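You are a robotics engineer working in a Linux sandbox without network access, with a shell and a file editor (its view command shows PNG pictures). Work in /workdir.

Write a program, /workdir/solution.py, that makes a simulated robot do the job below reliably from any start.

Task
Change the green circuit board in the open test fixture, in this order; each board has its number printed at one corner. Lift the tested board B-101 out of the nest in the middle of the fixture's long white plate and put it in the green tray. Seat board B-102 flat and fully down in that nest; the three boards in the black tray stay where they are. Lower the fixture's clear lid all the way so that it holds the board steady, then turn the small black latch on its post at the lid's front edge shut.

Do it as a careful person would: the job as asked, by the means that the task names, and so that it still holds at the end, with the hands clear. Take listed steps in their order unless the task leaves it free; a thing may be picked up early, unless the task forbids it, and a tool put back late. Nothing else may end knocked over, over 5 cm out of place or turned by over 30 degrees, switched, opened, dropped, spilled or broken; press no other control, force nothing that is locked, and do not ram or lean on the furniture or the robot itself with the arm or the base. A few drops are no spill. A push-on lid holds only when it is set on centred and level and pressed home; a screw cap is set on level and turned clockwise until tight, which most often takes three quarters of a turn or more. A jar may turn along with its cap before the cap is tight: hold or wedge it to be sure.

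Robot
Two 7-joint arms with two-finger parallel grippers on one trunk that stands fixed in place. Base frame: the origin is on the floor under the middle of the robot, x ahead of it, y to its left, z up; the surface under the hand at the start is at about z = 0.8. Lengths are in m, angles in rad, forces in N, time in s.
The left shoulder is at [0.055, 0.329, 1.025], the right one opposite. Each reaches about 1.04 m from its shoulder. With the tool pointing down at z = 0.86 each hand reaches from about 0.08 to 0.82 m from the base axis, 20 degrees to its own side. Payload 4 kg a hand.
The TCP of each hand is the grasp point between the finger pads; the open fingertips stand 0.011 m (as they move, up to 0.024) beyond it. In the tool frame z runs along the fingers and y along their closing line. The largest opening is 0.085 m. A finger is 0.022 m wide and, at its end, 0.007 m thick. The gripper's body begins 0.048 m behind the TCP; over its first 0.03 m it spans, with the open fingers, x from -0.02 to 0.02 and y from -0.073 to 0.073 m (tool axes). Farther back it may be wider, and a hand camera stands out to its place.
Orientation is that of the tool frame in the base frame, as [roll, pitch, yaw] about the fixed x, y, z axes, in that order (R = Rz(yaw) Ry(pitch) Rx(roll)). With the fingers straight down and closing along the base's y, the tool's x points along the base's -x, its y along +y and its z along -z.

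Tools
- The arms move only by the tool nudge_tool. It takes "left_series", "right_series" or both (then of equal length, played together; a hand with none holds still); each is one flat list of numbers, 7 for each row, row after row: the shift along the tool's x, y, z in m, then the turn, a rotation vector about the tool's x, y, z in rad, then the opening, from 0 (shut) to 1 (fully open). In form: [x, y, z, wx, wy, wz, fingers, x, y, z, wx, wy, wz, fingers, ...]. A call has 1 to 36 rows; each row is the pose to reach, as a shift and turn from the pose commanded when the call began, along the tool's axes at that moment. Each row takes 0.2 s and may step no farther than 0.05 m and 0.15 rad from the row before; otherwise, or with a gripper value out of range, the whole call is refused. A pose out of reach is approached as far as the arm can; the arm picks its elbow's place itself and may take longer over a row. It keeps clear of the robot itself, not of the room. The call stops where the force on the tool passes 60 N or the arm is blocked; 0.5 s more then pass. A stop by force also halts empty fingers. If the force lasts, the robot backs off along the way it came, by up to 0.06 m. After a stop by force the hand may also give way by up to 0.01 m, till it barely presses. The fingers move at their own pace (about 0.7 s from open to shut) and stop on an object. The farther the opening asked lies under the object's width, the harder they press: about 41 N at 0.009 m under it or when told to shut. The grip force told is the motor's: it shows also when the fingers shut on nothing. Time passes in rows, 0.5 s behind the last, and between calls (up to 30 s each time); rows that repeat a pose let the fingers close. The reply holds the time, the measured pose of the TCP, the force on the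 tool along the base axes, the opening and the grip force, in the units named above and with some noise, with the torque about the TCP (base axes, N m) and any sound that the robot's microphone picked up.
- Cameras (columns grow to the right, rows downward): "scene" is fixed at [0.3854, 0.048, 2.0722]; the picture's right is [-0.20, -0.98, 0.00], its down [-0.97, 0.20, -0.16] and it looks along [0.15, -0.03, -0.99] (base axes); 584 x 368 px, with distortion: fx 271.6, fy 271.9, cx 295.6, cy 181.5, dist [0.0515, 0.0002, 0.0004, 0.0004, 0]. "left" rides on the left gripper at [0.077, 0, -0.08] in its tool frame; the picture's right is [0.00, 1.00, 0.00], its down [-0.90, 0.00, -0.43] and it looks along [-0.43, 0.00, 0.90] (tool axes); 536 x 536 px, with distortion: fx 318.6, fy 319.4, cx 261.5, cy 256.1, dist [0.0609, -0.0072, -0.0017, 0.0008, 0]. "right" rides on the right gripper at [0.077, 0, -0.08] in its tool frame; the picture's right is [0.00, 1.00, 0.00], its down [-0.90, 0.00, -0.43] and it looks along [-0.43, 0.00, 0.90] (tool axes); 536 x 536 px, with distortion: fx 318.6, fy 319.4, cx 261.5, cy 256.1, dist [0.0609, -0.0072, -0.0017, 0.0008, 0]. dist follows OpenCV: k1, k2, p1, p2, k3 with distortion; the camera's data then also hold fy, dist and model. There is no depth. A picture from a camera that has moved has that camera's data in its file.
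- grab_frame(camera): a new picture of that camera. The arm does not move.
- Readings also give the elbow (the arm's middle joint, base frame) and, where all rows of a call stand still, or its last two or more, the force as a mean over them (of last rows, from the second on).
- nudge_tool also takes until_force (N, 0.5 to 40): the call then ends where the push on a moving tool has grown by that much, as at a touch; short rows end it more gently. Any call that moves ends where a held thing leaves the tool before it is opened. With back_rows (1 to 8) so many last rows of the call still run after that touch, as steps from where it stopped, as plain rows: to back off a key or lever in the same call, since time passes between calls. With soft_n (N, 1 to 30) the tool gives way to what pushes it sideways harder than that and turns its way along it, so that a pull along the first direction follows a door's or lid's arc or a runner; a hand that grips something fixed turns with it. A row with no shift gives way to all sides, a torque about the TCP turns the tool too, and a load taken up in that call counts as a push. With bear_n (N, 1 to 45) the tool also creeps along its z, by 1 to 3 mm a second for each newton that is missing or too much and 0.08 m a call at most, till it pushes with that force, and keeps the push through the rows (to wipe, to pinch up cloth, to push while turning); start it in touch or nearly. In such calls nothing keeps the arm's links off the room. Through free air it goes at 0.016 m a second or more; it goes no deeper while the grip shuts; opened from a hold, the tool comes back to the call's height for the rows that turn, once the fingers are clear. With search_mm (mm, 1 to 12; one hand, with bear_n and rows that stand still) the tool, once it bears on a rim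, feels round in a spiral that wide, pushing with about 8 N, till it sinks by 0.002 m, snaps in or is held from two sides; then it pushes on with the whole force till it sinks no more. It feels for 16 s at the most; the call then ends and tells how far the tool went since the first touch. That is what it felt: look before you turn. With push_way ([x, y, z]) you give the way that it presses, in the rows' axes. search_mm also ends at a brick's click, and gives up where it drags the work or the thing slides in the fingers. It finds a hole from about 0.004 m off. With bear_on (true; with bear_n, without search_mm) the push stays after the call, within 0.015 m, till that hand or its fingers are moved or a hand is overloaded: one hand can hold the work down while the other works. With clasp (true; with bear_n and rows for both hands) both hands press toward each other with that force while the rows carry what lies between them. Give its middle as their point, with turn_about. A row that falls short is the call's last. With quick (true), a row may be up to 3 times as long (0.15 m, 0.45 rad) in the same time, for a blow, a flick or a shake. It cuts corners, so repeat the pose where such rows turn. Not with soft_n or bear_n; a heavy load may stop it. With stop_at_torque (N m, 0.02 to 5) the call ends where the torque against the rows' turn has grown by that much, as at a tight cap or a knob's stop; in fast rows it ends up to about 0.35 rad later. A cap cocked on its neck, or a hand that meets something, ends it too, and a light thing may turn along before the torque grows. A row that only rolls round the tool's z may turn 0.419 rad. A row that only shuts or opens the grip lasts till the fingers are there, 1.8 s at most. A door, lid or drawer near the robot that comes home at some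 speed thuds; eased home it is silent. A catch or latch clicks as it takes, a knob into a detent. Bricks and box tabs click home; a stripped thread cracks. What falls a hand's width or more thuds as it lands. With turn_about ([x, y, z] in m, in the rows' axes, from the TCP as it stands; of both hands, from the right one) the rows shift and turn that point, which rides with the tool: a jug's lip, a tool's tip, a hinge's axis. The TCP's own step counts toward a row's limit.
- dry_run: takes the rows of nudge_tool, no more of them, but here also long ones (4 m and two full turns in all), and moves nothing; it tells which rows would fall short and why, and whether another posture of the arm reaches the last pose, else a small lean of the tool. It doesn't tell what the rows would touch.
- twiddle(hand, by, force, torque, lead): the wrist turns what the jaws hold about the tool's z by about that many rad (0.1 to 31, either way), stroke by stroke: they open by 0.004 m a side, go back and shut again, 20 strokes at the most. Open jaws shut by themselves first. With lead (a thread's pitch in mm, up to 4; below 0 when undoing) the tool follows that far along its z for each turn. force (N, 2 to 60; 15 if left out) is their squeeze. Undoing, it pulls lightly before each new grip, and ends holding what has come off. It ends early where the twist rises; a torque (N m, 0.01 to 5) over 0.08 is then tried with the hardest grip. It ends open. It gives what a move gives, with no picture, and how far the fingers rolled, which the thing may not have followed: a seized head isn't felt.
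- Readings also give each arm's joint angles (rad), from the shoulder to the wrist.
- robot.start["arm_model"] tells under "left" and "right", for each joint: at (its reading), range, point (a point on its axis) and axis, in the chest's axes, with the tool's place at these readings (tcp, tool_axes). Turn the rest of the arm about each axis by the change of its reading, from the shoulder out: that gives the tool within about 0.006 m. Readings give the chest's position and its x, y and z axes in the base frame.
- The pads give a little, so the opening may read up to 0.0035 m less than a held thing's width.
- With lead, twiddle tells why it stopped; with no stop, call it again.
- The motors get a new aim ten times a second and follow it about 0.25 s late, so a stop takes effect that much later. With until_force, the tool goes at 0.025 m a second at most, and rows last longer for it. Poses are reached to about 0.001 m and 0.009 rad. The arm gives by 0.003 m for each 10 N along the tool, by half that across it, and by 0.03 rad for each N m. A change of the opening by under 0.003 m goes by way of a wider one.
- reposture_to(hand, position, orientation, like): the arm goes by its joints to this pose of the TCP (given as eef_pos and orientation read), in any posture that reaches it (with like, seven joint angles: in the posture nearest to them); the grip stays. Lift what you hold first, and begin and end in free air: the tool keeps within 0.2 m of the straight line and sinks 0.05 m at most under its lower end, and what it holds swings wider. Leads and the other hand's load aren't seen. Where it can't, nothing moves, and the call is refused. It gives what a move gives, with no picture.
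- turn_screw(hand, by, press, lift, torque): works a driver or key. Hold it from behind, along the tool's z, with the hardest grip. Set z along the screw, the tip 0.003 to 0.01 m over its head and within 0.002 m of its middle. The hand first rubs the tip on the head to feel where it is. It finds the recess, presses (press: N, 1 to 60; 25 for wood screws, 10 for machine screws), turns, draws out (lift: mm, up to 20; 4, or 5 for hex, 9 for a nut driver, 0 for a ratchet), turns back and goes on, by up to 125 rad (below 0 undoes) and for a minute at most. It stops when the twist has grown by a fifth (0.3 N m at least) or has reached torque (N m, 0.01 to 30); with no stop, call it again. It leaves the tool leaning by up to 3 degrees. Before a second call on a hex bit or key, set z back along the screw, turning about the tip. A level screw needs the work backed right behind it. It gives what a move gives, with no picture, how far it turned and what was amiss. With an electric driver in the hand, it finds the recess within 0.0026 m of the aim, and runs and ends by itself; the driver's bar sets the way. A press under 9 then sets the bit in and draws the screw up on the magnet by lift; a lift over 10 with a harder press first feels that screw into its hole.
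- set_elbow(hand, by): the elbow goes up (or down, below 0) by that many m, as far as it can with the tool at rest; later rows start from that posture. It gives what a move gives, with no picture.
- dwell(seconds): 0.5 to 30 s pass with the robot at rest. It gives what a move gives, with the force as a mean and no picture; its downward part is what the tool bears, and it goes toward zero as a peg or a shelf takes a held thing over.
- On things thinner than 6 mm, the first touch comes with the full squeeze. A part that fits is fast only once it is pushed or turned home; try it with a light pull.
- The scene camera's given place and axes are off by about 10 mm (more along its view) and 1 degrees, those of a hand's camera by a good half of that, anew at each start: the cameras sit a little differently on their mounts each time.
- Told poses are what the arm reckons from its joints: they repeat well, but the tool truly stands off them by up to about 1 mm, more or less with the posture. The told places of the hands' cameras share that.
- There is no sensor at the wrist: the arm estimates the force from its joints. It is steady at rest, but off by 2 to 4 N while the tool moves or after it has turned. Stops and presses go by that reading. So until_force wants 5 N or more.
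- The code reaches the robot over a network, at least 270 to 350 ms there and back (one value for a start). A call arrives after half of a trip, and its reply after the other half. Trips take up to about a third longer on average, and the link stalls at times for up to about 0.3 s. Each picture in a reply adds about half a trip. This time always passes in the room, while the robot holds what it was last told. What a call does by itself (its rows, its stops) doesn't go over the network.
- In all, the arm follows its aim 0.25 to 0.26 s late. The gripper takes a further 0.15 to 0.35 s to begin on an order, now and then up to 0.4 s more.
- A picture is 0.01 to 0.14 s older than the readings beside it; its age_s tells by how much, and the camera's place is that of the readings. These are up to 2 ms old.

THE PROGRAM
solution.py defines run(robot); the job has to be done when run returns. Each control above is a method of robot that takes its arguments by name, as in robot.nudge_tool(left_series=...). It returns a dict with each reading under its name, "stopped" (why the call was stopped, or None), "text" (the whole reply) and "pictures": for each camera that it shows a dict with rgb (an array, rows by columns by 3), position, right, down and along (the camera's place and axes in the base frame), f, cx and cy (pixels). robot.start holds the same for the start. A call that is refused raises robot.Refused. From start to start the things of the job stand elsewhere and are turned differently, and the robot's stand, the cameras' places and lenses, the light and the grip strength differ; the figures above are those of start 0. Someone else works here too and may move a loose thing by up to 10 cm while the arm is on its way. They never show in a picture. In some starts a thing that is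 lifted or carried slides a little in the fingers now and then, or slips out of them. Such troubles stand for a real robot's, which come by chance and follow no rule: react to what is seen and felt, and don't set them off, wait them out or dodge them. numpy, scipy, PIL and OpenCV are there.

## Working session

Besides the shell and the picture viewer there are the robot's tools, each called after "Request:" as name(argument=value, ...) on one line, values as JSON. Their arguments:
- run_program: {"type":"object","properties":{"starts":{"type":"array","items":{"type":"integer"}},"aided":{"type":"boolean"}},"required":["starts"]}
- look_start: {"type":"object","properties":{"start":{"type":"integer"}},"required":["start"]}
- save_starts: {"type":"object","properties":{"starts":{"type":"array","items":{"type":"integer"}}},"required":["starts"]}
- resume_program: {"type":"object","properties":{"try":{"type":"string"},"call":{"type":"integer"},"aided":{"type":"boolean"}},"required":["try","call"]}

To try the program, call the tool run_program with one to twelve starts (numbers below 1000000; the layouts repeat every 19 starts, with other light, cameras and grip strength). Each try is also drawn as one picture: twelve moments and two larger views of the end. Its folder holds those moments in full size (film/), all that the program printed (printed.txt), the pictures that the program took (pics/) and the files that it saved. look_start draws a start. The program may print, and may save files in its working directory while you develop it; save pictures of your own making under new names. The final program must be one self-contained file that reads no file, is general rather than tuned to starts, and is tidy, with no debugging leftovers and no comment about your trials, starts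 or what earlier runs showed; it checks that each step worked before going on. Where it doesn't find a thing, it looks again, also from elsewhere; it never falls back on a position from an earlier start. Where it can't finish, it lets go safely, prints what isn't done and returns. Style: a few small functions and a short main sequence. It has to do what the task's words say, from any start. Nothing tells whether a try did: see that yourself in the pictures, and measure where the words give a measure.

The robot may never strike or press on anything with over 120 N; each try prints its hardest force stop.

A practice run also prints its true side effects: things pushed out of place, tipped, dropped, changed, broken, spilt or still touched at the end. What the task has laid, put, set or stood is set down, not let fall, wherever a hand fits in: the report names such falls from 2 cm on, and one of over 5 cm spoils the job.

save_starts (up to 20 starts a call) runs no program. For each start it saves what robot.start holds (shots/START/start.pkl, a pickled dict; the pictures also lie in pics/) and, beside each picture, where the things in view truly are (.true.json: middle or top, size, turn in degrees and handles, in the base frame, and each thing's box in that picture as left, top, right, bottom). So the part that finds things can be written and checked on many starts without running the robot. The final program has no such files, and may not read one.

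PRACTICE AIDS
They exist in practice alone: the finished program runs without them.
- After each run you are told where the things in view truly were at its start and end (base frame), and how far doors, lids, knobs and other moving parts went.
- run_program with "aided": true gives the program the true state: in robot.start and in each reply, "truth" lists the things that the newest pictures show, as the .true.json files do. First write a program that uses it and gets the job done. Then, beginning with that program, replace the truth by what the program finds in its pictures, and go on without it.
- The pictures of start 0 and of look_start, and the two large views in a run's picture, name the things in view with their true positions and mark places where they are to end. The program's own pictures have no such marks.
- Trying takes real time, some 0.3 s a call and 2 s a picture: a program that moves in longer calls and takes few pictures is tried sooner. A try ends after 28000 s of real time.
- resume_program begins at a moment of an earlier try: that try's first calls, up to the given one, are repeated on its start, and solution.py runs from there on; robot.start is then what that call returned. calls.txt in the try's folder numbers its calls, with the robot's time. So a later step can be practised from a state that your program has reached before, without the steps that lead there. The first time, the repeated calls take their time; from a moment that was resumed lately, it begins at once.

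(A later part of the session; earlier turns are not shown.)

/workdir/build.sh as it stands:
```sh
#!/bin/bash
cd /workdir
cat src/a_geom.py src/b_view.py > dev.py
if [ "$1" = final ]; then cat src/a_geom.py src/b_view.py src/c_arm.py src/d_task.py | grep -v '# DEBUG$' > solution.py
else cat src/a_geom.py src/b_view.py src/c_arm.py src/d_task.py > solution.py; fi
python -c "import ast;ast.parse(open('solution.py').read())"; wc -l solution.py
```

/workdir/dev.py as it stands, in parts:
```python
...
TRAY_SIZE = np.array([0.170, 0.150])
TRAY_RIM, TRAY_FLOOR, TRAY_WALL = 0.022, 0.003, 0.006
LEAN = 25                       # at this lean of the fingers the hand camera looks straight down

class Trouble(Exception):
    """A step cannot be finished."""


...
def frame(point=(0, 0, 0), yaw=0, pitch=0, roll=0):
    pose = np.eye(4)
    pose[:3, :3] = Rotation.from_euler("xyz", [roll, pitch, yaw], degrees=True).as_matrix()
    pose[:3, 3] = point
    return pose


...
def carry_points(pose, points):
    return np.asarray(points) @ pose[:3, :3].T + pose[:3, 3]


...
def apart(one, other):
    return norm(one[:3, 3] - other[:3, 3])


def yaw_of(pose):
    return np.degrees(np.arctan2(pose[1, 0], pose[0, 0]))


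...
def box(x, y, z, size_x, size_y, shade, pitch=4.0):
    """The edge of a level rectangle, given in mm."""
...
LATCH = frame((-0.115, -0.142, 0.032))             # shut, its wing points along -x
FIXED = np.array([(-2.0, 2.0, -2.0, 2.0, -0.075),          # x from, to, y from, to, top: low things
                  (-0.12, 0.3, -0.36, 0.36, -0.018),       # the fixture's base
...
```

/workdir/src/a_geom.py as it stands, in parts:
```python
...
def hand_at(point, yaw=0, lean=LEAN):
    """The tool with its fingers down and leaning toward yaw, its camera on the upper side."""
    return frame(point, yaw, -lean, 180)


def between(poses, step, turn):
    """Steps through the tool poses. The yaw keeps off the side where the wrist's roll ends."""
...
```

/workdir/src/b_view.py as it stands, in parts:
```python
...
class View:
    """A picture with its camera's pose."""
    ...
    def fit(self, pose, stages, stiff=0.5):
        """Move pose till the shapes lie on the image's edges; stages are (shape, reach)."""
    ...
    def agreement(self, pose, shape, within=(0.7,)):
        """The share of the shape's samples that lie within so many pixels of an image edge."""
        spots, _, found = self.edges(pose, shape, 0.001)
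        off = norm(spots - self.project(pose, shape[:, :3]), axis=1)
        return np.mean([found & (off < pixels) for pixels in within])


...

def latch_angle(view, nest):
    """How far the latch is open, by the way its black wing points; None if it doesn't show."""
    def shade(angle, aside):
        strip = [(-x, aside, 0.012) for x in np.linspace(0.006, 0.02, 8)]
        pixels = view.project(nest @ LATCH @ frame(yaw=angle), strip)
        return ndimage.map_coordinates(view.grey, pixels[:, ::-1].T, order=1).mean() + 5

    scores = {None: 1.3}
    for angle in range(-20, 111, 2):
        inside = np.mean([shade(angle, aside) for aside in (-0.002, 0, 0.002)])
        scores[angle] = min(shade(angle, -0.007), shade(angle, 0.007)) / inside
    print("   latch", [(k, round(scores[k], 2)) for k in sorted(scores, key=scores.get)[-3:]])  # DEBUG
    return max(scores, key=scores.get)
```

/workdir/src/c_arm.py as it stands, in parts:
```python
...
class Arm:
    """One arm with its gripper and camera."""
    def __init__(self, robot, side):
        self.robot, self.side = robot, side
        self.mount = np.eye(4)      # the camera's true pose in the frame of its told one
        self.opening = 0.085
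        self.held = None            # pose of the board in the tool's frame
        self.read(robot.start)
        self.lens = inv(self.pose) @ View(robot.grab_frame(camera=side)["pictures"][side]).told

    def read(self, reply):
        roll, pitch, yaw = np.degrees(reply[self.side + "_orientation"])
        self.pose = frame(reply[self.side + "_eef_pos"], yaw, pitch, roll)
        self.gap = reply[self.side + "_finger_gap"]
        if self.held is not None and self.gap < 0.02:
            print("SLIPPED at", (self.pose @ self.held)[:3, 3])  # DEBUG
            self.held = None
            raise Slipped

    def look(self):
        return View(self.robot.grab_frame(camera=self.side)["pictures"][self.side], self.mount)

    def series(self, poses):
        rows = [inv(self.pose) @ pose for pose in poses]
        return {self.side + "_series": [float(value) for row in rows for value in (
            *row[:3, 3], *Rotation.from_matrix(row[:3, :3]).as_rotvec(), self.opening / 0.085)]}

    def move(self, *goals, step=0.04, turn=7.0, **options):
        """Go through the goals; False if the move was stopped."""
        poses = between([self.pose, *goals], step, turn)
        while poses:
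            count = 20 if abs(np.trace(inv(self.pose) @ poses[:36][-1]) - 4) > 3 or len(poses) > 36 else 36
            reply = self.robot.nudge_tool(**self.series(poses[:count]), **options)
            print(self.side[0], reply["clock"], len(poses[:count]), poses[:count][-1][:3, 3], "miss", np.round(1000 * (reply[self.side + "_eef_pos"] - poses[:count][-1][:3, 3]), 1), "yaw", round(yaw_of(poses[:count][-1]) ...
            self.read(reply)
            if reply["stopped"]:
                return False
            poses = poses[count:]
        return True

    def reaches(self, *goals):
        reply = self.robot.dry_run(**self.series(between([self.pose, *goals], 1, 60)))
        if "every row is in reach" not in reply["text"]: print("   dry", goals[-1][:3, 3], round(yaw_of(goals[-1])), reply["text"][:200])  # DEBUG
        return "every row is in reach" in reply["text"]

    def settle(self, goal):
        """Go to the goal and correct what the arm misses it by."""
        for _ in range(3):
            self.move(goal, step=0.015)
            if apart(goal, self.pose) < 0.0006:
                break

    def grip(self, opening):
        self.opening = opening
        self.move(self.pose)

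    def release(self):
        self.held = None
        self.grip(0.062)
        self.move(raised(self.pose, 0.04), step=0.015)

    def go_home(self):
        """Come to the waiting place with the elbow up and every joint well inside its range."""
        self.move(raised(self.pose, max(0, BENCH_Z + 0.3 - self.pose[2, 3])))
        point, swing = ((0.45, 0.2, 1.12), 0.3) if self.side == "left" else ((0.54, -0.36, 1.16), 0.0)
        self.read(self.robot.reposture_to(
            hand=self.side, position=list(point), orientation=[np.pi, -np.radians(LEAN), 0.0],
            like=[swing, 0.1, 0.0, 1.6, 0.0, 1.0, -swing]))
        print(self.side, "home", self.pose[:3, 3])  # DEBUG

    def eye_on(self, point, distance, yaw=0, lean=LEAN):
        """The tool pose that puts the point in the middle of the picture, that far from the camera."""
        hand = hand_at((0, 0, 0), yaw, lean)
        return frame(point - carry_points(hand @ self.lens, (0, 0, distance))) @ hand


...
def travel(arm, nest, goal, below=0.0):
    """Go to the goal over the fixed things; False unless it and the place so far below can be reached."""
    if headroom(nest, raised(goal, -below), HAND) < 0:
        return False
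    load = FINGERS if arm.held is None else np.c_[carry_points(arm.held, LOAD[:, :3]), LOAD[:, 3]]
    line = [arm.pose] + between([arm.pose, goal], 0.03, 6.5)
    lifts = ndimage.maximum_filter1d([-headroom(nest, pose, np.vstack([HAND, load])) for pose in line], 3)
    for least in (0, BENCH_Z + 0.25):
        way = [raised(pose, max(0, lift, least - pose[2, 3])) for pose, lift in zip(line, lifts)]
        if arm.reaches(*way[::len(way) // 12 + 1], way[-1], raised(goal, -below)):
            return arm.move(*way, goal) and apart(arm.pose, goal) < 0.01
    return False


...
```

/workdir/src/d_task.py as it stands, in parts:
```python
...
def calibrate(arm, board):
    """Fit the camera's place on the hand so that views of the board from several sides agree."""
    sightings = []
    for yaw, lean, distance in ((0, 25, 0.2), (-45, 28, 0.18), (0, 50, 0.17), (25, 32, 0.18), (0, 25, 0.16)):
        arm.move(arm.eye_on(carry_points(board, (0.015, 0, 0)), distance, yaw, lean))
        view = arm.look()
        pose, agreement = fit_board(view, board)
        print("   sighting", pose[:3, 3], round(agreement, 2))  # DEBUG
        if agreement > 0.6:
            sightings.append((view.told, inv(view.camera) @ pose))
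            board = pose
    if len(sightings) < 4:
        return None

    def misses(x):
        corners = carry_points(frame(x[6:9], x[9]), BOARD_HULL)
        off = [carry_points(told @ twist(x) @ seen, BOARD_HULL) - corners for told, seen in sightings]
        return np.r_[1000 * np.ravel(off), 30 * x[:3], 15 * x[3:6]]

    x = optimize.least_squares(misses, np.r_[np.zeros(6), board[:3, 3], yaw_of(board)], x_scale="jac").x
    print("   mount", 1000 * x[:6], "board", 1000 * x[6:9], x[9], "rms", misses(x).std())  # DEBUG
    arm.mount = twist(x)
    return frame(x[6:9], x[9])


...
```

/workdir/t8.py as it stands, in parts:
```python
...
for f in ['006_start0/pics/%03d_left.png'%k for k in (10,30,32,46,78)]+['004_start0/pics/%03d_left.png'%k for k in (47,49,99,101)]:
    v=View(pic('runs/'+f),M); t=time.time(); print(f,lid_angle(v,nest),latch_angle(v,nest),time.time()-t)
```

```bash
cd /workdir; cut -c1-220 runs/007_start0/printed.txt | head -150
```

```text
r 1.8 1 [ 0.3738 -0.3362  1.1291] miss [0. 0. 0.] yaw 180 F [-0.3, 0.1, -0.3] 0.0851 [ 1.8 -0.5  1.2  1.6  0.5  1.7  2.6] 
right home [ 0.5403 -0.3597  1.1599]
l 10.8 1 [0.3738 0.3354 1.1293] miss [0. 0. 0.] yaw 180 F [0.6, 0.4, -0.4] 0.0851 [-1.9 -0.2 -1.5  1.6 -0.2  1.6 -2.8] 
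left home [0.4499 0.1998 1.1197]
l 19.9 4 [0.58 0.13 1.12] miss [ 0.4 -0.8  0.6] yaw 0 F [-0.3, 0.9, 2.5] 0.0851 [ 0.2  0.3 -0.4  1.3  0.4  1.1 -0.6] 
   guess 0.52 [0.7443 0.123  0.9   ] 0 fit [0.7411 0.122  0.9074] -0.1 0.5 0.99
l 22.4 5 [0.7217 0.1222 1.0025] miss [ 0.5 -0.2 -0.2] yaw 0 F [-0.8, 1.3, 2.6] 0.0851 [ 0.2  0.7 -0.3  1.1  0.4  1.  -0.6] 
   sighting [0.7404 0.1221 0.9073] 0.99
l 25.1 7 [0.7283 0.1494 0.9805] miss [-0.3 -0.3  0.9] yaw -45 F [-1.0, 1.4, 2.7] 0.0851 [-0.2  0.8 -0.7  1.2  0.3  0.9  0.4] 
   sighting [0.7371 0.1252 0.9067] 0.99
l 28.6 10 [0.6933 0.1254 0.951 ] miss [0.  0.3 0.3] yaw 0 F [-1.1, 1.3, 1.6] 0.0851 [ 0.9  0.6  0.7  1.8  0.3 -0.  -0.8] 
   sighting [0.7381 0.122  0.9056] 0.99
l 31.3 7 [0.7137 0.1038 0.9758] miss [ 0.   0.3 -0.7] yaw 25 F [0.3, 2.3, 1.3] 0.0851 [ 0.8  0.8  0.5  1.1  0.1  0.9 -0.9] 
   sighting [0.742  0.1216 0.9064] 1.0
l 33.7 5 [0.7224 0.1217 0.9615] miss [ 0.5 -0.   0. ] yaw 0 F [-1.2, 2.5, 2.7] 0.0851 [ 0.5  0.7  0.2  1.2  0.   0.8 -0.4] 
   sighting [0.7402 0.1224 0.9068] 0.98
   mount [-4.2675 -2.3528  5.4843 -2.105  -4.4596 -4.7533] board [742.1865 127.1573 901.4438] 0.2908457470959756 rms 0.14535444968408162
   blocks [ 0.3415 -0.0538  0.0008] 0.040392016487109064 0.6640625
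l 36.7 4 [0.7432 0.1123 0.9864] miss [-0.3  0.1 -0.2] yaw 0 F [-0.1, 1.7, 2.1] 0.0851 [ 0.5  0.7  0.2  1.   0.   0.9 -0.3] 
   inspect [0.7419 0.1273 0.901 ] 0.2 0.2 0.98
   digit [0.8314 0.4559 0.6338]
l 39.5 4 [0.7417 0.1372 0.9656] miss [-0.1  0.6  0.1] yaw 0 F [-0.9, 0.9, 3.0] 0.0625 [ 0.4  0.7  0.2  1.1  0.   0.9 -0.3] 
   before grip [0.7422 0.127  0.9016] 0.3 0.2 0.93
l 41.0 1 [0.7419 0.137  0.9512] miss [-0.  -0.8 -0.1] yaw 0 F [-0.1, 1.1, 3.0] 0.0625 [ 0.4  0.8  0.2  1.1  0.   0.8 -0.3] 
l 42.0 1 [0.7419 0.137  0.9512] miss [-0.1  0.6 -0.1] yaw 0 F [0.4, 2.7, 2.7] 0.0625 [ 0.4  0.8  0.2  1.1  0.   0.8 -0.3] 
l 43.0 1 [0.7419 0.137  0.9512] miss [-0.5 -0.7 -0.1] yaw 0 F [-0.2, 2.4, 2.3] 0.0625 [ 0.4  0.7  0.2  1.2  0.   0.8 -0.3] 
l 44.6 4 [0.7419 0.137  0.9312] miss [0.3 0.1 0.2] yaw 0 F [0.0, -1.6, 0.3] 0.0625 [ 0.4  0.8  0.2  1.2  0.   0.8 -0.3] 
l 47.1 1 [0.7422 0.1371 0.9314] miss [0.  0.  0.1] yaw 0 F [1.1, -0.6, 1.0] 0.0459 [ 0.4  0.8  0.2  1.2  0.   0.8 -0.3] 
l 48.7 4 [0.7422 0.1371 0.9565] miss [0.4 0.1 0.2] yaw 0 F [-0.2, -0.2, -0.6] 0.0459 [ 0.4  0.7  0.2  1.1  0.   0.9 -0.3] 
   held moved [ 0.0833 -0.1772 -0.5235] 0.0 0.1 0.88 at [0.7427 0.127  0.9262] 0.3 0.2
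   tray 0.92 (array([ 0.25  , -0.0969,  0.803 ]), 165)
l 55.5 23 [ 0.2525 -0.087   0.8935] miss [-0.4 -0.5  2.2] yaw -15 F [-1.1, -0.7, 0.0] 0.0459 [ 1.7  0.4  0.4  2.   0.4  0.6 -1.4] 
   held moved [ 0.6226  0.1475 -1.7909] -0.0 1.9 0.88 at [ 0.2501 -0.0975  0.8635] -15.1 1.8
   tray 0.51 (array([ 0.256 , -0.1269,  0.803 ]), 168)
l 58.0 4 [ 0.2584 -0.117   0.8952] miss [ 0.9 -0.8 -0. ] yaw -12 F [-2.1, -1.9, -0.5] 0.0459 [ 1.6  0.5  0.3  1.8  0.3  0.7 -1.4] 
   held moved [-0.8896  0.3873  0.0252] 0.0 0.2 0.87 at [ 0.2561 -0.1272  0.863 ] -11.9 0.3
   tray 0.39 (array([ 0.258 , -0.1249,  0.803 ]), 165)
   held moved [ 0.0155 -0.0007  0.012 ] -0.1 0.0 0.86 at [ 0.2561 -0.1272  0.863 ] -12.0 0.3
l 60.8 4 [ 0.2591 -0.1177  0.8452] miss [-0.4 -0.   0.2] yaw -12 F [-0.6, -0.7, 0.2] 0.0459 [ 1.6  0.6  0.4  1.9  0.3  0.5 -1.4] 
   held moved [0.9003 0.6213 0.1027] 0.0 0.3 0.88 at [ 0.2566 -0.1266  0.8133] -11.9 0.2
l 62.3 1 [ 0.2583 -0.118   0.8451] miss [-0.6  0.1  0.6] yaw -12 F [-0.2, 0.3, 0.2] 0.0459 [ 1.6  0.6  0.4  1.9  0.3  0.5 -1.4] 
l 63.3 1 [ 0.2583 -0.118   0.8451] miss [ 0.8  0.2 -0.8] yaw -12 F [-1.0, -0.2, 0.5] 0.0459 [ 1.6  0.6  0.4  1.9  0.3  0.5 -1.4] 
l 64.3 1 [ 0.2583 -0.118   0.8451] miss [-0.3 -0.   0.7] yaw -12 F [-0.3, -1.1, -0.2] 0.0459 [ 1.6  0.6  0.4  1.9  0.3  0.5 -1.4] 
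l 66.6 7 [ 0.2583 -0.118   0.8321] miss [ 0.  -0.5  5.8] yaw -12 F [0.0, 1.0, 1.7] 0.0459 [ 1.6  0.6  0.4  1.9  0.3  0.5 -1.4] stopped in row 7 (left hand): the force on the tool changed by as much stopped in row 7 (left
   held moved [-0.0916 -0.7274 -0.1806] 0.0 0.1 0.88 at [ 0.2557 -0.1281  0.8056] -11.9 0.1
l 68.7 1 [ 0.2583 -0.1185  0.8379] miss [ 0.  -0.1  0.1] yaw -12 F [0.2, 0.6, 0.8] 0.0614 [ 1.6  0.6  0.4  1.9  0.3  0.5 -1.4] 
l 70.1 3 [ 0.2583 -0.1186  0.878 ] miss [-0.2  0.7 -0.1] yaw -12 F [0.3, 1.1, 0.5] 0.0614 [ 1.6  0.5  0.3  1.9  0.3  0.6 -1.4] 
l 72.4 3 [ 0.2535 -0.1415  0.888 ] miss [-0.1  0.  -0.9] yaw -12 F [-0.4, 0.2, 0.2] 0.0851 [ 1.7  0.6  0.4  1.8  0.3  0.7 -1.4] 
   inspect [ 0.2553 -0.1279  0.8061] -12.1 0.2 0.97
   digit [0.8041 0.4379 0.6143]
l 75.0 5 [ 0.2222 -0.1206  0.9611] miss [-0.6 -0.2  0.6] yaw -12 F [1.3, 0.6, -0.6] 0.0851 [ 1.8  0.4  0.4  1.8  0.3  0.9 -1.4] 
   tray 0.7 (array([ 0.2573, -0.1259,  0.803 ]), 168)
STEP put B-101 in the green tray
l 78.9 11 [0.2592 0.1274 1.035 ] miss [ 0.5  0.2 -0.2] yaw 0 F [1.2, -0.3, 0.6] 0.0851 [ 1.8 -0.2  0.4  2.2  0.6  1.1 -1.6] 
   guess 0.7 [0.3212 0.1124 0.803 ] 40 fit [0.3219 0.1115 0.8014] 40.0 0.5 0.99
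l 82.4 9 [0.3319 0.1005 0.8862] miss [1.4 0.3 0.4] yaw 40 F [0.5, 1.2, -0.3] 0.0851 [ 1.5  0.4  0.6  2.1  0.3  0.7 -1.9] 
   inspect [0.322  0.111  0.8018] 39.9 0.2 0.97
   digit [0.391  0.7627 0.5893]
   off nest [-382.3462  -25.8829  -99.4863 -442.2703  -47.4599  -99.4152 -458.798    -1.5607  -99.7185 -398.8739   20.0163  -99.7895]
l 85.3 4 [0.3155 0.1185 0.8664] miss [-0.8 -0.4 -0.1] yaw 40 F [0.3, 0.1, -0.1] 0.0625 [ 1.5  0.4  0.6  2.2  0.3  0.6 -1.9] 
   before grip [0.3262 0.1127 0.8072] 43.7 6.4 0.02
l 87.8 4 [0.332  0.1    0.8867] miss [ 0.6 -0.3 -0.2] yaw 40 F [0.0, 0.4, -1.1] 0.0851 [ 1.5  0.4  0.6  2.1  0.3  0.8 -1.9] 
   inspect [0.3201 0.1127 0.7972] 41.0 11.0 0.02
l 91.2 9 [0.2993 0.1    1.035 ] miss [-0.9  0.8  0.3] yaw 0 F [-0.1, 0.8, 0.1] 0.0851 [ 1.6 -0.1  0.5  2.1  0.5  1.  -1.4] 
   guess 0.67 [0.2445 0.1388 0.803 ] 45 fit [0.2432 0.1387 0.8022] 43.0 0.4 0.97
l 94.8 9 [0.2537 0.1283 0.8869] miss [ 0.7  0.4 -0.5] yaw 43 F [0.7, 1.3, 0.7] 0.0851 [ 1.7  0.3  0.5  2.2  0.4  0.8 -2.2] 
   inspect [0.2435 0.1386 0.8019] 42.9 0.2 0.98
   digit [0.4438 0.7848 0.5988]
   off nest [-457.6453    2.4449  -99.4803 -521.2747  -22.365   -99.3034 -540.2784   26.3726  -99.5177 -476.649    51.1825  -99.6946]
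l 97.6 4 [0.2366 0.1458 0.8666] miss [-0.8  0.   0.5] yaw 43 F [1.1, 0.7, 0.0] 0.0625 [ 1.7  0.3  0.5  2.3  0.4  0.7 -2.2] 
   before grip [0.2438 0.1384 0.8015] 43.0 0.1 0.92
l 99.2 2 [0.2368 0.1456 0.8511] miss [-0.2 -0.4 -0.2] yaw 43 F [0.6, 0.5, 0.4] 0.0625 [ 1.7  0.4  0.5  2.3  0.4  0.6 -2.3] 
l 100.9 4 [0.2368 0.1456 0.8311] miss [ 0.4 -0.3  0.1] yaw 43 F [-0.4, 0.0, 0.2] 0.0625 [ 1.7  0.5  0.5  2.4  0.4  0.6 -2.3] 
l 103.0 1 [0.2372 0.1453 0.8312] miss [-0.1  0.2  0.4] yaw 43 F [-1.5, 0.3, 2.9] 0.0459 [ 1.6  0.5  0.5  2.4  0.4  0.6 -2.3] 
l 104.6 4 [0.2371 0.1455 0.8566] miss [ 0.4  0.  -0.7] yaw 43 F [-1.2, -0.1, -0.7] 0.0459 [ 1.7  0.4  0.5  2.3  0.4  0.7 -2.2] 
   held moved [-0.2376 -0.0174 -0.2988] 0.3 0.2 0.88 at [0.2441 0.1382 0.8255] 43.2 0.1
l 111.2 25 [0.7426 0.137  0.9568] miss [ 0.3 -0.7  1.1] yaw 0 F [-0.9, -0.4, -1.1] 0.0459 [ 0.4  0.7  0.2  1.1 -0.   0.8 -0.3] 
   held moved [ 0.6617 -0.1784 -5.0909] 0.3 2.9 0.88 at [0.7437 0.1263 0.9224] 0.6 3.2
l 112.8 1 [0.7438 0.1373 0.9468] miss [-1.1 -0.2  0.2] yaw 0 F [-1.3, 0.5, 0.4] 0.0459 [ 0.4  0.8  0.2  1.1 -0.   0.9 -0.3] 
l 113.8 1 [0.7438 0.1373 0.9468] miss [0.3 0.  0.1] yaw 0 F [-2.0, -0.7, -0.5] 0.0459 [ 0.4  0.8  0.2  1.1 -0.   0.9 -0.3] 
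   held moved [ 0.5708  0.8688 -0.3605] 0.1 0.1 0.88 at [0.7433 0.1278 0.9112] 0.0 0.3
l 115.3 1 [0.7433 0.1364 0.9472] miss [-0.2  0.7 -0.6] yaw 0 F [-2.6, -0.2, -0.5] 0.0459 [ 0.4  0.8  0.2  1.1 -0.   0.9 -0.3] 
l 116.2 1 [0.7433 0.1364 0.9472] miss [ 0.1 -0.1  0. ] yaw 0 F [-0.7, -0.1, -0.1] 0.0459 [ 0.4  0.8  0.2  1.1 -0.   0.9 -0.3] 
l 118.5 7 [0.7433 0.1364 0.9342] miss [-0.2 -0.4  2.8] yaw 0 F [-0.3, -0.4, 3.5] 0.0459 [ 0.4  0.8  0.2  1.1 -0.   0.9 -0.3] 
   held moved [-0.0992 -0.6135  0.2986] -0.0 0.1 0.88 at [0.7423 0.1261 0.9015] 0.0 0.0
l 120.4 1 [0.7431 0.136  0.937 ] miss [ 0.2  0.3 -2.5] yaw 0 F [-1.0, -0.4, 0.4] 0.0614 [ 0.4  0.8  0.2  1.1 -0.   0.9 -0.3] 
l 121.8 3 [0.7433 0.1363 0.9745] miss [-0.4 -0.1  0.2] yaw 0 F [-0.6, -0.5, -0.5] 0.0614 [ 0.4  0.8  0.2  1.  -0.   1.  -0.3] 
l 124.1 3 [0.7432 0.1123 0.9864] miss [ 0.5  0.3 -0.4] yaw 0 F [-0.9, -0.3, -0.6] 0.0851 [ 0.5  0.7  0.2  1.   0.   0.9 -0.4] 
   inspect [0.7421 0.1262 0.9016] 0.1 0.3 0.97
   digit [0.422  0.7874 0.5973]
   off nest [-0.64   -0.7535  0.2927 -0.214  -0.7545  0.3258 -0.2155 -1.0807 -0.0213 -0.6416 -1.0797 -0.0544]
STEP seat B-102 in the nest
l 131.6 31 [0.7254 0.07   1.2824] miss [-0.8 -1.1  0.7] yaw 90 F [-0.9, -2.5, -0.5] 0.0259 [ 1.1  0.4  0.8  1.2  0.1  0.7 -2.1] 
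   lid [(71.25, 0.76), (71.75, 0.83), (71.5, 0.9)]
l 134.7 3 [0.8039 0.0705 1.2472] miss [-0.   0.2  0.1] yaw 90 F [0.0, -4.2, -0.3] 0.0259 [ 0.8  0.6  0.7  1.  -0.   0.6 -2. ] 
l 137.2 2 [0.841  0.0707 1.2275] miss [ 0.3 -0.2 -0.9] yaw 90 F [-0.4, 1.5, 0.2] 0.0259 [ 0.8  0.7  0.7  0.9 -0.1  0.6 -2. ] 
l 138.6 1 [0.8413 0.0705 1.2266] miss [-0.8 -0.1  1.1] yaw 90 F [-2.0, 0.3, 1.2] 0.0096 [ 0.8  0.7  0.7  0.9 -0.1  0.6 -2. ] 
l 144.0 23 [0.615  0.0694 0.9592] miss [-0.2  0.4 -2. ] yaw 90 F [0.6, 4.7, -2.8] 0.0096 [ 1.5  0.9  1.1  2.1 -0.  -0.2 -2.5] 
l 147.2 12 [0.6132 0.0694 0.9339] miss [0.  0.5 3.1] yaw 90 F [-0.4, 3.7, 0.8] 0.01 [ 1.5  0.9  1.1  2.1 -0.  -0.3 -2.5] 
l 150.2 1 [0.6132 0.0699 0.937 ] miss [0.3 0.9 0.1] yaw 91 F [0.5, -1.3, 0.2] 0.0263 [ 1.5  0.9  1.1  2.1 -0.  -0.3 -2.5] 
l 152.6 5 [0.565  0.0707 1.0631] miss [-0.6 -1.6 -0.9] yaw 90 F [0.1, -0.5, 0.1] 0.0263 [ 1.8  0.6  1.4  2.1  0.   0.  -2.3] 
l 160.7 30 [0.6087 0.0367 1.0264] miss [ 0.3 -1.4  0.4] yaw 0 F [0.0, 2.3, -0.1] 0.0851 [ 0.7  0.5  0.1  1.3  0.3  0.9 -0.7] 
   lid [(0.5, 0.64), (1.0, 0.65), (0.75, 0.67)]
STEP lower the lid
l 163.2 3 [0.6087 0.0367 1.0264] miss [-0.1  0.5 -0.1] yaw 0 F [0.2, 1.1, 0.0] 0.0851 [ 0.7  0.5  0.1  1.3  0.2  0.9 -0.7] 
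   latch [(92, 1.77), (88, 1.79), (90, 1.88)]
l 164.8 2 [0.6086 0.0372 1.1   ] miss [ 0.   0.2 -0.5] yaw 0 F [0.3, 1.0, 0.1] 0.0851 [ 0.6  0.5  0.1  1.1  0.2  1.2 -0.6] 
left home [0.4498 0.2002 1.1203]
r 171.4 16 [ 0.6285 -0.0342  0.9799] miss [ 2.5 -0.2  0.6] yaw 90 F [1.9, -0.2, 1.4] 0.0163 [ 0.2  0.8 -0.2  1.  -0.3  1.2  1.3] 
r 172.4 1 [ 0.6285 -0.0342  0.9799] miss [-0.5 -1.3 -0.4] yaw 90 F [2.3, 0.7, 1.1] 0.0163 [ 0.2  0.8 -0.2  1.  -0.2  1.2  1.3] 
r 173.4 1 [ 0.6285 -0.0342  0.9799] miss [ 0.3 -0.2 -0.1] yaw 90 F [3.2, 0.4, 0.8] 0.0163 [ 0.2  0.8 -0.3  1.  -0.3  1.2  1.3] 
r 175.6 7 [ 0.6285 -0.0342  0.9599] miss [ 0.2  0.5 -0.3] yaw 90 F [-1.3, -0.2, 3.2] 0.0163 [ 0.2  0.8 -0.3  1.1 -0.3  1.2  1.3] 
r 176.8 1 [ 0.6287 -0.0337  0.9596] miss [-1.1  0.   0.2] yaw 90 F [-3.4, -0.8, 2.1] 0.0056 [ 0.2  0.8 -0.3  1.1 -0.3  1.2  1.3] 
r 182.2 23 [ 0.6097 -0.015   0.9599] miss [-0.  -0.7  0.2] yaw -2 F [-2.7, -4.9, 0.3] 0.0056 [ 1.   0.6  0.6  1.4 -0.1  0.8 -0.5]  heard: click
r 183.4 1 [ 0.6097 -0.0157  0.9601] miss [0.6 0.7 0.4] yaw 0 F [-0.4, -1.2, 0.5] 0.0159 [ 1.   0.6  0.6  1.4 -0.1  0.8 -0.5] 
r 185.0 4 [ 0.6103 -0.015   1.0005] miss [ 0.  -0.3  0.1] yaw -1 F [-1.5, 0.9, -0.2] 0.0159 [ 1.   0.6  0.6  1.3 -0.1  0.9 -0.5] 
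r 186.4 3 [ 0.6103 -0.0153  1.1   ] miss [ 0.4  0.4 -1.1] yaw -2 F [-0.4, 1.9, 0.9] 0.0159 [ 1.   0.6  0.6  1.1 -0.1  1.2 -0.5] 
right home [ 0.5396 -0.36    1.1604]
l 193.3 11 [0.6087 0.0367 1.0264] miss [-0.3 -0.5 -1.8] yaw 0 F [1.0, 1.2, 0.5] 0.0851 [ 0.5  0.5 -0.2  1.3  0.4  1.  -0.8] 
   latch [(-8, 2.61), (-12, 2.66), (-10, 2.69)]
l 195.1 2 [0.6084 0.0362 1.1   ] miss [-0.3  0.7  0.4] yaw 0 F [0.5, 0.7, 0.1] 0.0851 [ 0.5  0.5 -0.2  1.1  0.4  1.2 -0.7] 
left home [0.45   0.2005 1.1198]
Done.
```

View /workdir/runs/007_start0/film.png

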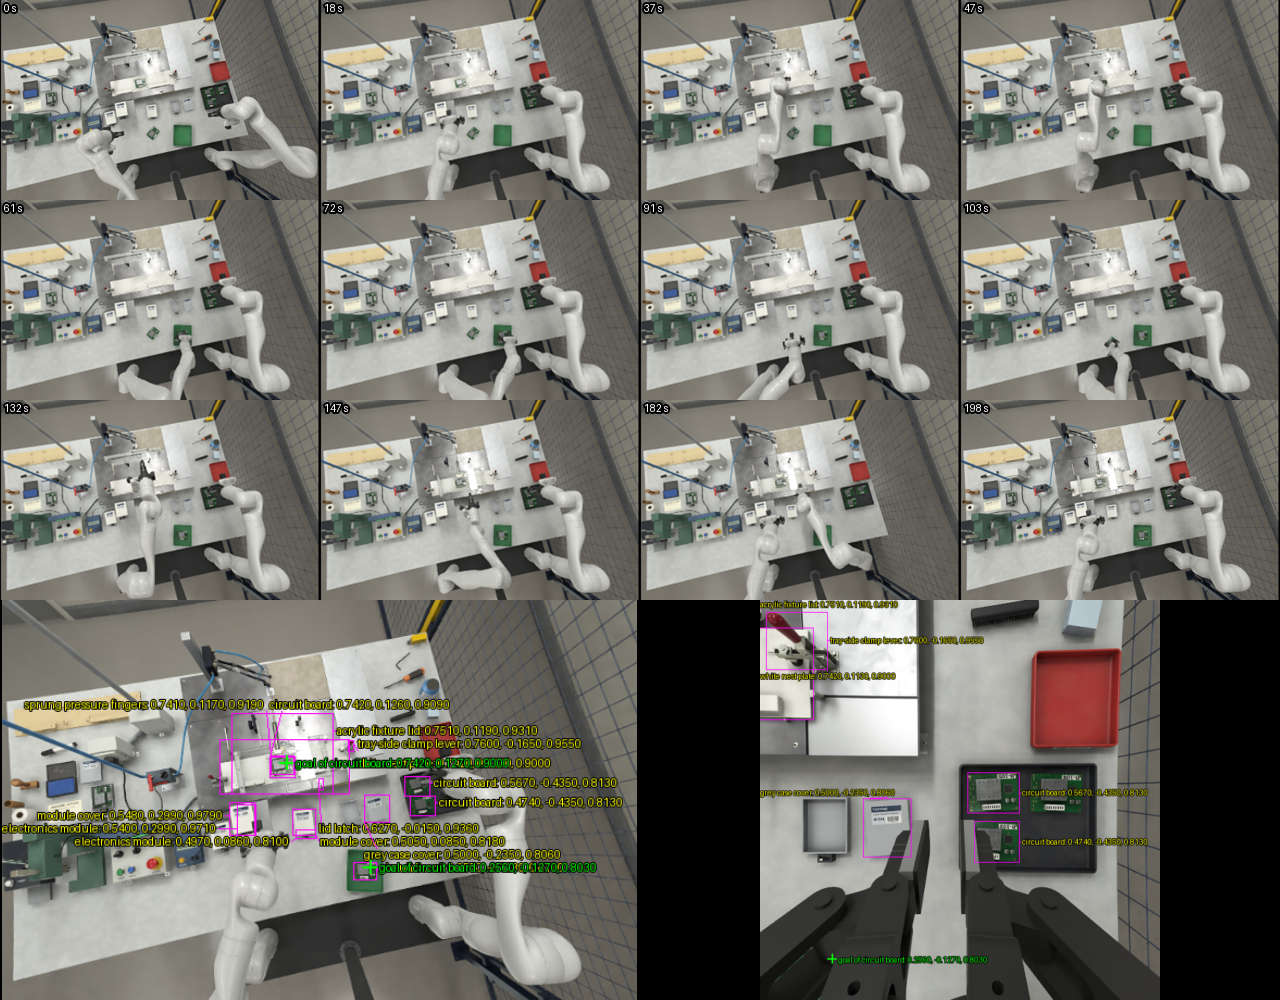

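```bash
cd /workdir; cat > src/d_exp2.py <<'E'

def run(robot):
    np.set_printoptions(precision=2, suppress=True, linewidth=250, legacy="1.25")
    L = Arm(robot, "left"); L.go_home()
    aim = L.pose.copy()
    robot.dwell(seconds=1)
    aim = hand_at((0.45, 0.2, 1.12))
    for goal, step in ((hand_at((0.74, 0.13, 1.0)), 0.04), (hand_at((0.74, 0.13, 0.985)), 0.015), (hand_at((0.741, 0.131, 0.985)), 0.015), (hand_at((0.741, 0.131, 0.972)), 0.002), (hand_at((0.5, 0.1, 1.05), 30), 0.04), (hand_at((0.74, 0.13, 1.0)), 0.04), (hand_at((0.7395, 0.1295, 1.0)), 0.04)):
        poses = between([aim, goal], step, 7)
        L.pose = aim
        L.read(robot.nudge_tool(**L.series(poses))); aim = goal
        out = [1000 * (L.pose - goal)[:3, 3]]
        for k in range(3):
            v = L.look(); out.append(1000 * (v.told @ inv(L.lens) - goal)[:3, 3])
        for k in range(3):
            L.read(robot.dwell(seconds=0.5)); out.append(1000 * (L.pose - goal)[:3, 3])
        print(len(poses), *out, np.degrees(Rotation.from_matrix((inv(goal) @ L.pose)[:3, :3]).as_rotvec()))
E
cat src/a_geom.py src/b_view.py src/c_arm.py src/d_exp2.py > solution.py; ls runs/007_start0/pics | grep png | tail -4
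python - <<'E'
import cv2,numpy as np,glob
fs=sorted(glob.glob('/workdir/runs/007_start0/pics/*left.png'))[-3:]
cv2.imwrite('/tmp/m.png',np.hstack([cv2.resize(cv2.imread(f)[200:340,100:420][:, :],None,fx=2,fy=2,interpolation=cv2.INTER_CUBIC) for f in fs[1:]]))
E
```

```text
117_left.png
130_left.png
133_left.png
151_left.png
```

Request:
run_program(starts=[0])

```text
start 0: the program ran to its end; ended at 60 s after 53 calls; force stops 0; side effects: none; picture: runs/008_start0/film.png
truly, at the start (base frame, m): circuit board middle [0.742, 0.127, 0.909], turned 90.0 degrees; green tray top [0.256, -0.127, 0.803], turned 76.0 degrees; circuit board middle [0.322, 0.111, 0.809], turned 130.0 degrees; board nest top [0.742, 0.127, 0.9], turned 90.0 degrees; acrylic fixture lid middle [0.889, 0.119, 1.099], turned to 72.0 degrees (shut 0.0, open 72.0); lid latch middle [0.627, -0.016, 0.936], turned to 90.0 degrees (shut 0.0, open 90.0); module cover middle [0.548, 0.299, 0.979], turned 90.0 degrees; electronics module middle [0.54, 0.299, 0.971], turned 90.0 degrees; circuit board middle [0.474, -0.435, 0.813], turned 87.0 degrees; module cover middle [0.52, 0.435, 0.818], turned 93.0 degrees; grey case cover middle [0.5, -0.235, 0.806], turned 94.0 degrees; programming plug middle [0.45, 0.545, 0.847], turned 90.0 degrees; electronics module middle [0.512, 0.435, 0.81], turned 93.0 degrees; circuit board middle [0.567, -0.435, 0.813], turned 93.0 degrees; board tray middle [0.52, -0.495, 0.811], turned 90.0 degrees; programming lead middle [0.572, 0.473, 0.813]
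truly, at the end (base frame, m): circuit board middle [0.742, 0.127, 0.909], turned 90.0 degrees; green tray top [0.256, -0.127, 0.803], turned 76.0 degrees; circuit board middle [0.322, 0.111, 0.809], turned 130.0 degrees; board nest top [0.742, 0.127, 0.9], turned 90.0 degrees; acrylic fixture lid middle [0.889, 0.119, 1.099], turned to 72.0 degrees (shut 0.0, open 72.0); lid latch middle [0.627, -0.016, 0.936], turned to 90.0 degrees (shut 0.0, open 90.0); white nest plate middle [0.742, 0.113, 0.9], turned 90.0 degrees; sprung pressure fingers middle [0.872, 0.117, 1.104], slid to -0.0 (shut 0.0, open 0.003); air cylinder barrel middle [0.977, 0.123, 1.022], turned to -34.5 degrees (shut 0.0, open -40.0); module cover middle [0.548, 0.299, 0.979], turned 90.0 degrees; console-side clamp arm middle [0.73, 0.373, 0.915], turned to 0.0 degrees (shut 0.0, open 90.0); console-side clamp lever middle [0.73, 0.393, 0.955], turned to -0.0 degrees (shut 0.0, open 58.0); tray-side clamp arm middle [0.76, -0.144, 0.915], turned to 0.0 degrees (shut 0.0, open 90.0); tray-side clamp lever middle [0.76, -0.165, 0.955], turned to -0.0 degrees (shut 0.0, open 58.0); module cover middle [0.505, 0.085, 0.818], turned 86.0 degrees; electronics module middle [0.497, 0.086, 0.81], turned 86.0 degrees
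truly, parts that move: acrylic fixture lid turns from 0 (shut) to 72 (open) degrees: 72 at the start, 72 to 72 on the way, 72 at the end; lid latch turns from 0 (shut) to 90 (open) degrees: 90 at the start, 90 to 90 on the way, 90 at the end; console-side clamp lever turns from 0 (shut) to 58 (open) degrees: -0 at the start, -0 to -0 on the way, -0 at the end; sprung pressure fingers slides from 0 (shut) to 3 (open) mm: -0 at the start, -0 to -0 on the way, -0 at the end; air cylinder barrel turns from 0 (shut) to -40 (open) degrees: -34.5 at the start, -34.5 to -34.5 on the way, -34.5 at the end; console-side clamp arm turns from 0 (shut) to 90 (open) degrees: 0 at the start, 0 to 0 on the way, 0 at the end; tray-side clamp arm turns from 0 (shut) to 90 (open) degrees: 0 at the start, 0 to 0 on the way, 0 at the end; tray-side clamp lever turns from 0 (shut) to 58 (open) degrees: -0 at the start, -0 to -0 on the way, -0 at the end
l 1.4 1 [0.37 0.34 1.13] miss [0. 0. 0.] yaw 180 F [0.3, 0.7, 0.5] 0.0851 [-1.9 -0.2 -1.5  1.6 -0.2  1.6 -2.8] 
left home [0.45 0.2  1.12]
9 [ 0.4 -0.4 -0.4] [ 0.04  0.34 -0.71] [-0.15  0.41 -0.81] [-0.23  0.41 -0.62] [-0.1  0.3 -0.4] [-0.1  0.3 -0.4] [-0.1  0.3 -0.4] [ 0.21  0.1  -0.  ]
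2 [-0.3  0.2  0.1] [-0.19  0.2  -0.2 ] [-0.06  0.19 -0.01] [-0.06  0.18  0.09] [-0.3  0.2  0.3] [-0.3  0.2  0.3] [-0.3  0.1  0.3] [ 0.21  0.1  -0.  ]
1 [0.  0.  0.1] [ 0.02  0.1  -0.1 ] [-0.06  0.1  -0.01] [-0.05  0.1   0.09] [-0.1 -0.1  0.2] [-0.1 -0.1  0.2] [-0.1 -0.1  0.2] [ 0.21  0.1  -0.  ]
7 [-0.2 -0.4 -0.3] [-0.35 -0.5  -0.28] [-0.2  -0.52  0.01] [-0.29 -0.52  0.  ] [-0.2 -0.5  0. ] [-0.2 -0.5  0.1] [-0.2 -0.5  0.1] [ 0.21  0.1  -0.  ]
7 [-0.1  0.2  0.7] [0.25 0.42 0.05] [ 0.31  0.32 -0.14] [ 0.31  0.33 -0.14] [0.3 0.1 0.4] [0.3 0.1 0.3] [0.3 0.1 0.4] [-0.08  0.1  -0.02]
7 [ 0.7  0.2 -0.1] [ 0.2   0.44 -0.86] [-0.03  0.32 -0.78] [-0.01  0.31 -0.59] [-0.1  0.1 -0.4] [-0.1  0.  -0.4] [-0.1  0.1 -0.4] [ 0.13 -0.02  0.16]
1 [ 0.1 -0.3 -0.3] [ 0.28 -0.2  -0.59] [ 0.25 -0.11 -0.68] [ 0.25 -0.11 -0.58] [ 0.2 -0.2 -0.4] [ 0.2 -0.2 -0.4] [ 0.2 -0.2 -0.4] [ 0.13 -0.02  0.16]
```

View /tmp/m.png

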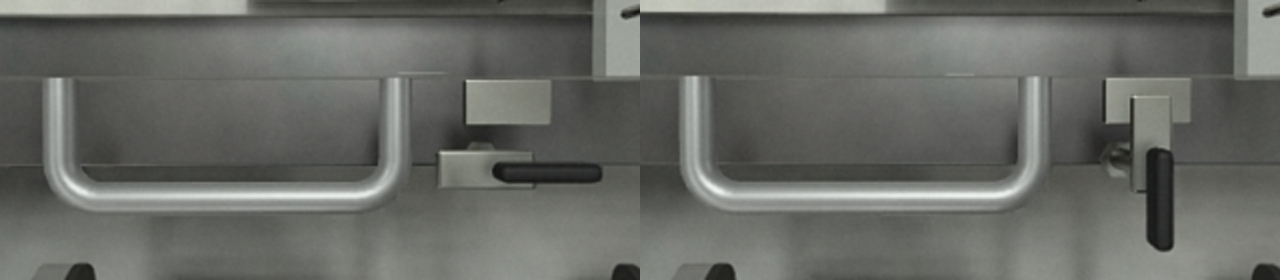

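```bash
cd /workdir; python - <<'E'
import re
def sub(f,a,b):
    s=open(f).read(); assert a in s,(f,a); open(f,'w').write(s.replace(a,b))
A,B,C,D=['/workdir/src/'+n for n in('a_geom.py','b_view.py','c_arm.py','d_task.py')]
sub(A,"0.022, 0.003, 0.006","0.022, 0.005")
sub(A,"TRAY_RIM, TRAY_FLOOR, TRAY_WALL","TRAY_RIM, TRAY_FLOOR")
sub(A,"FIXED = np","WING = box(-7.5, 0, 9, 29, 7, 1, 2)\nFIXED = np")
sub(A,"class Trouble","def log(*a): open('log.txt', 'a').write(' '.join(map(str, a)) + '\\n')  # DEBUG\nclass Trouble")
s=open(B).read(); i=s.index("def latch_angle")
open(B,'w').write(s[:i]+'''def latch_angle(view, nest):
    """How far the latch is open, by the outline of its black wing; None if that doesn't show."""
    scores = {None: 0.45}
    for angle in range(0, 91, 15):
        wing = view.fit(nest @ LATCH @ frame(yaw=angle), [(WING, 0.003), (WING, 0.0015)], stiff=200)
        if norm((wing - nest @ LATCH)[:2, 3]) < 0.008:
            scores[yaw_of(inv(nest) @ wing)] = view.agreement(wing, WING, (1, 2))
        print("   latch", angle, 1000 * (wing - nest @ LATCH)[:3, 3], round(yaw_of(inv(nest) @ wing), 1), round(view.agreement(wing, WING, (1, 2)), 2))  # DEBUG
    return max(scores, key=scores.get)
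''')
sub(C,'''        self.read(robot.start)
''','''        self.read(robot.start)
        self.aim = self.pose        # the pose last commanded
''')
sub(C,'''        if self.held is not None and self.gap < 0.02:''','''        if reply.get("stopped"):
            self.aim = self.pose
        if self.held is not None and self.gap < 0.02:''')
sub(C,'''        return View(self.robot.grab_frame(camera=self.side)["pictures"][self.side], self.mount)
''','''        view = View(self.robot.grab_frame(camera=self.side)["pictures"][self.side], self.mount)
        self.pose = view.told @ inv(self.lens)
        return view
''')
sub(C,"rows = [inv(self.pose) @ pose","rows = [inv(self.aim) @ pose")
s=open(C).read(); i=s.index("    def move("); j=s.index("    def release")
open(C,'w').write(s[:i]+'''    def move(self, *goals, step=0.04, turn=7.0, **options):
        """Go through the goals; False if the move was stopped or fell short."""
        poses = between([self.aim, *goals], step, turn)
        while poses:
            part, poses = poses[:24], poses[24:]
            reply = self.robot.nudge_tool(**self.series(part), **options)
            print(self.side[0], reply["clock"], len(part), part[-1][:3, 3], "miss", np.round(1000 * (reply[self.side + "_eef_pos"] - part[-1][:3, 3]), 1), "yaw", round(yaw_of(part[-1])), "F", reply[self.side + "_contact_force"], reply[self.side + "_finger_gap"], np.round(reply[self.side + "_joint angles"], 1), *[t[:130] for t in reply["text"].split("chest axes")[1].split("\\n")[1:]])  # DEBUG
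            self.aim = part[-1]
            self.read(reply)
            if reply["stopped"] or abs(self.aim - self.pose)[:3].dot([1, 1, 1, 8]).max() > 0.08:
                self.aim = self.pose
                return False
        return True

    def reaches(self, *goals):
        reply = self.robot.dry_run(**self.series(between([self.aim, *goals], 1, 60)))
        if "every row is in reach" not in reply["text"]: print("   dry", goals[-1][:3, 3], round(yaw_of(goals[-1])), reply["text"][:200])  # DEBUG
        return "every row is in reach" in reply["text"]

    def settle(self, goal):
        """Go to the goal and correct what the arm misses it by."""
        for _ in range(3):
            self.move(goal, goal, goal, step=0.015)
            if apart(goal, self.pose) < 0.0007:
                break
            self.aim = self.pose

    def grip(self, opening):
        self.opening = opening
        self.move(self.aim)

'''+s[j:])
sub(C,'''0.0, -swing]))''','''0.0, -swing]))''') if False else None
sub(C,'''1.0, -swing]))
''','''1.0, -swing]))
        self.aim = self.pose
''')
sub(C,"return arm.move(*way, goal) and apart(arm.pose, goal) < 0.01","return arm.move(*way, goal)")
sub(D,'''    for yaw, lean, distance in ((0, 25, 0.2), (-45, 28, 0.18), (0, 50, 0.17), (25, 32, 0.18), (0, 25, 0.16)):
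        arm.move(arm.eye_on(carry_points(board, (0.015, 0, 0)), distance, yaw, lean))
''','''    for aside, yaw, lean in ((0.06, 0, 25), (0, -45, 28), (0, 0, 50), (0, 25, 32), (-0.06, 0, 25), (0, 0, 25)):
        arm.move(arm.eye_on(carry_points(board, (0.015, aside, 0)), 0.18, yaw, lean))
''')
sub(D,"len(sightings) < 4","len(sightings) < 5")
for f in (A,B,C,D):
    s=open(f).read()
    s='\n'.join(l.replace('print(','log(') if l.endswith('# DEBUG') else l for l in s.split('\n'))
    open(f,'w').write(s)
E
./build.sh; cat >> dev.py <<'E'
log=print
E
sed -i 's/^for f in .*/for f in ["006_start0\/pics\/%03d_left.png"%k for k in (10,30,46,78)]+["007_start0\/pics\/%03d_left.png"%k for k in (133,151)]:/; s/lid_angle(v,nest)/lid_angle(v,nest,0)/' t8.py; python t8.py | sed 's/np.float..//g'
```

```text
779 solution.py
   lid [((-1.0), (0.3)), ((2.0), (0.31)), (None, 0.55)]
   latch 0 [ -1.718 -17.631 -35.428] -22.6 0.36
   latch 15 [  -5.684  -59.098 -125.292] 1.8 0.12
   latch 30 [ -3.082  -7.674 -12.433] 3.2 0.19
   latch 45 [-3.781 26.986 52.876] 53.8 0.24
   latch 60 [  1.996 -21.047 -43.225] 78.3 0.57
   latch 75 [  1.255 -20.745 -37.17 ] 89.9 0.79
   latch 90 [  1.706 -26.493 -42.758] 90.2 0.97
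006_start0/pics/010_left.png None None 0.4693591594696045
   lid [((14.5), (0.0)), ((14.75), (0.0)), (None, 0.55)]
   latch 0 [0. 0. 0.] -0.0 0.0
   latch 15 [0. 0. 0.] 15.0 0.0
   latch 30 [0. 0. 0.] 30.0 0.0
   latch 45 [0. 0. 0.] 45.0 0.0
   latch 60 [0. 0. 0.] 60.0 0.0
   latch 75 [0. 0. 0.] 75.0 0.0
   latch 90 [0. 0. 0.] 90.0 0.0
006_start0/pics/030_left.png None None 0.36005735397338867
   lid [((-0.25), (0.81)), ((-0.75), (0.85)), ((-0.5), (0.85))]
   latch 0 [-0.199  4.449 14.53 ] 0.5 0.17
   latch 15 [-0.123  4.533 14.854] 1.5 0.17
   latch 30 [ -1.802  -4.337 -13.06 ] 51.1 0.25
   latch 45 [1.28  3.195 9.526] 48.5 0.19
   latch 60 [ -1.246  -3.237 -18.443] 75.4 0.69
   latch 75 [ 0.435  0.576 -2.728] 75.4 0.61
   latch 90 [ -3.073 -16.469 -38.102] 89.9 0.88
006_start0/pics/046_left.png -0.75 75.42092616960544 0.4788033962249756
   lid [((-1.0), (0.82)), ((-0.75), (0.84)), ((0.25), (0.85))]
   latch 0 [1.41  1.135 4.188] 1.0 0.96
   latch 15 [ 1.956  4.817 16.572] 0.1 0.82
   latch 30 [ 2.429  5.107 19.722] 17.4 0.32
   latch 45 [ -4.503 -11.961 -47.569] 36.9 0.26
   latch 60 [ 0.47   1.701 12.168] 57.4 0.21
   latch 75 [ 3.942  8.3   34.765] 77.7 0.33
   latch 90 [ 3.678 11.996 39.529] 90.0 0.61
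006_start0/pics/078_left.png 0.25 0.9850695356800403 0.5094394683837891
   lid [((-0.25), (0.84)), ((0.25), (0.86)), ((0.5), (0.89))]
   latch 0 [ 2.457 15.026 46.768] 7.5 0.11
   latch 15 [ -2.733  -8.184 -26.002] 14.1 0.15
   latch 30 [ -2.015  -4.701 -14.378] 31.4 0.15
   latch 45 [ -2.288  -5.829 -27.212] 73.1 0.62
   latch 60 [ -2.118  -5.432 -25.015] 75.9 0.69
   latch 75 [ -2.653  -6.974 -30.59 ] 77.1 0.68
   latch 90 [ -2.996 -15.196 -34.537] 89.7 0.89
007_start0/pics/133_left.png 0.5 75.88758214773001 0.4886136054992676
   lid [((0.5), (0.76)), ((-0.75), (0.77)), ((0.0), (0.84))]
   latch 0 [0.803 1.987 3.401] 1.1 0.96
   latch 15 [ 0.102 -2.314 -9.088] 16.4 0.44
   latch 30 [1.032 0.69  2.148] 20.3 0.31
   latch 45 [1.673 1.22  6.766] 39.0 0.21
   latch 60 [ 5.708 18.322 69.985] 57.9 0.14
   latch 75 [ 5.058 13.925 57.176] 89.5 0.61
   latch 90 [ 4.332 11.164 47.81 ] 89.9 0.74
007_start0/pics/151_left.png 0.0 1.1061055037583236 0.4785435199737549
```

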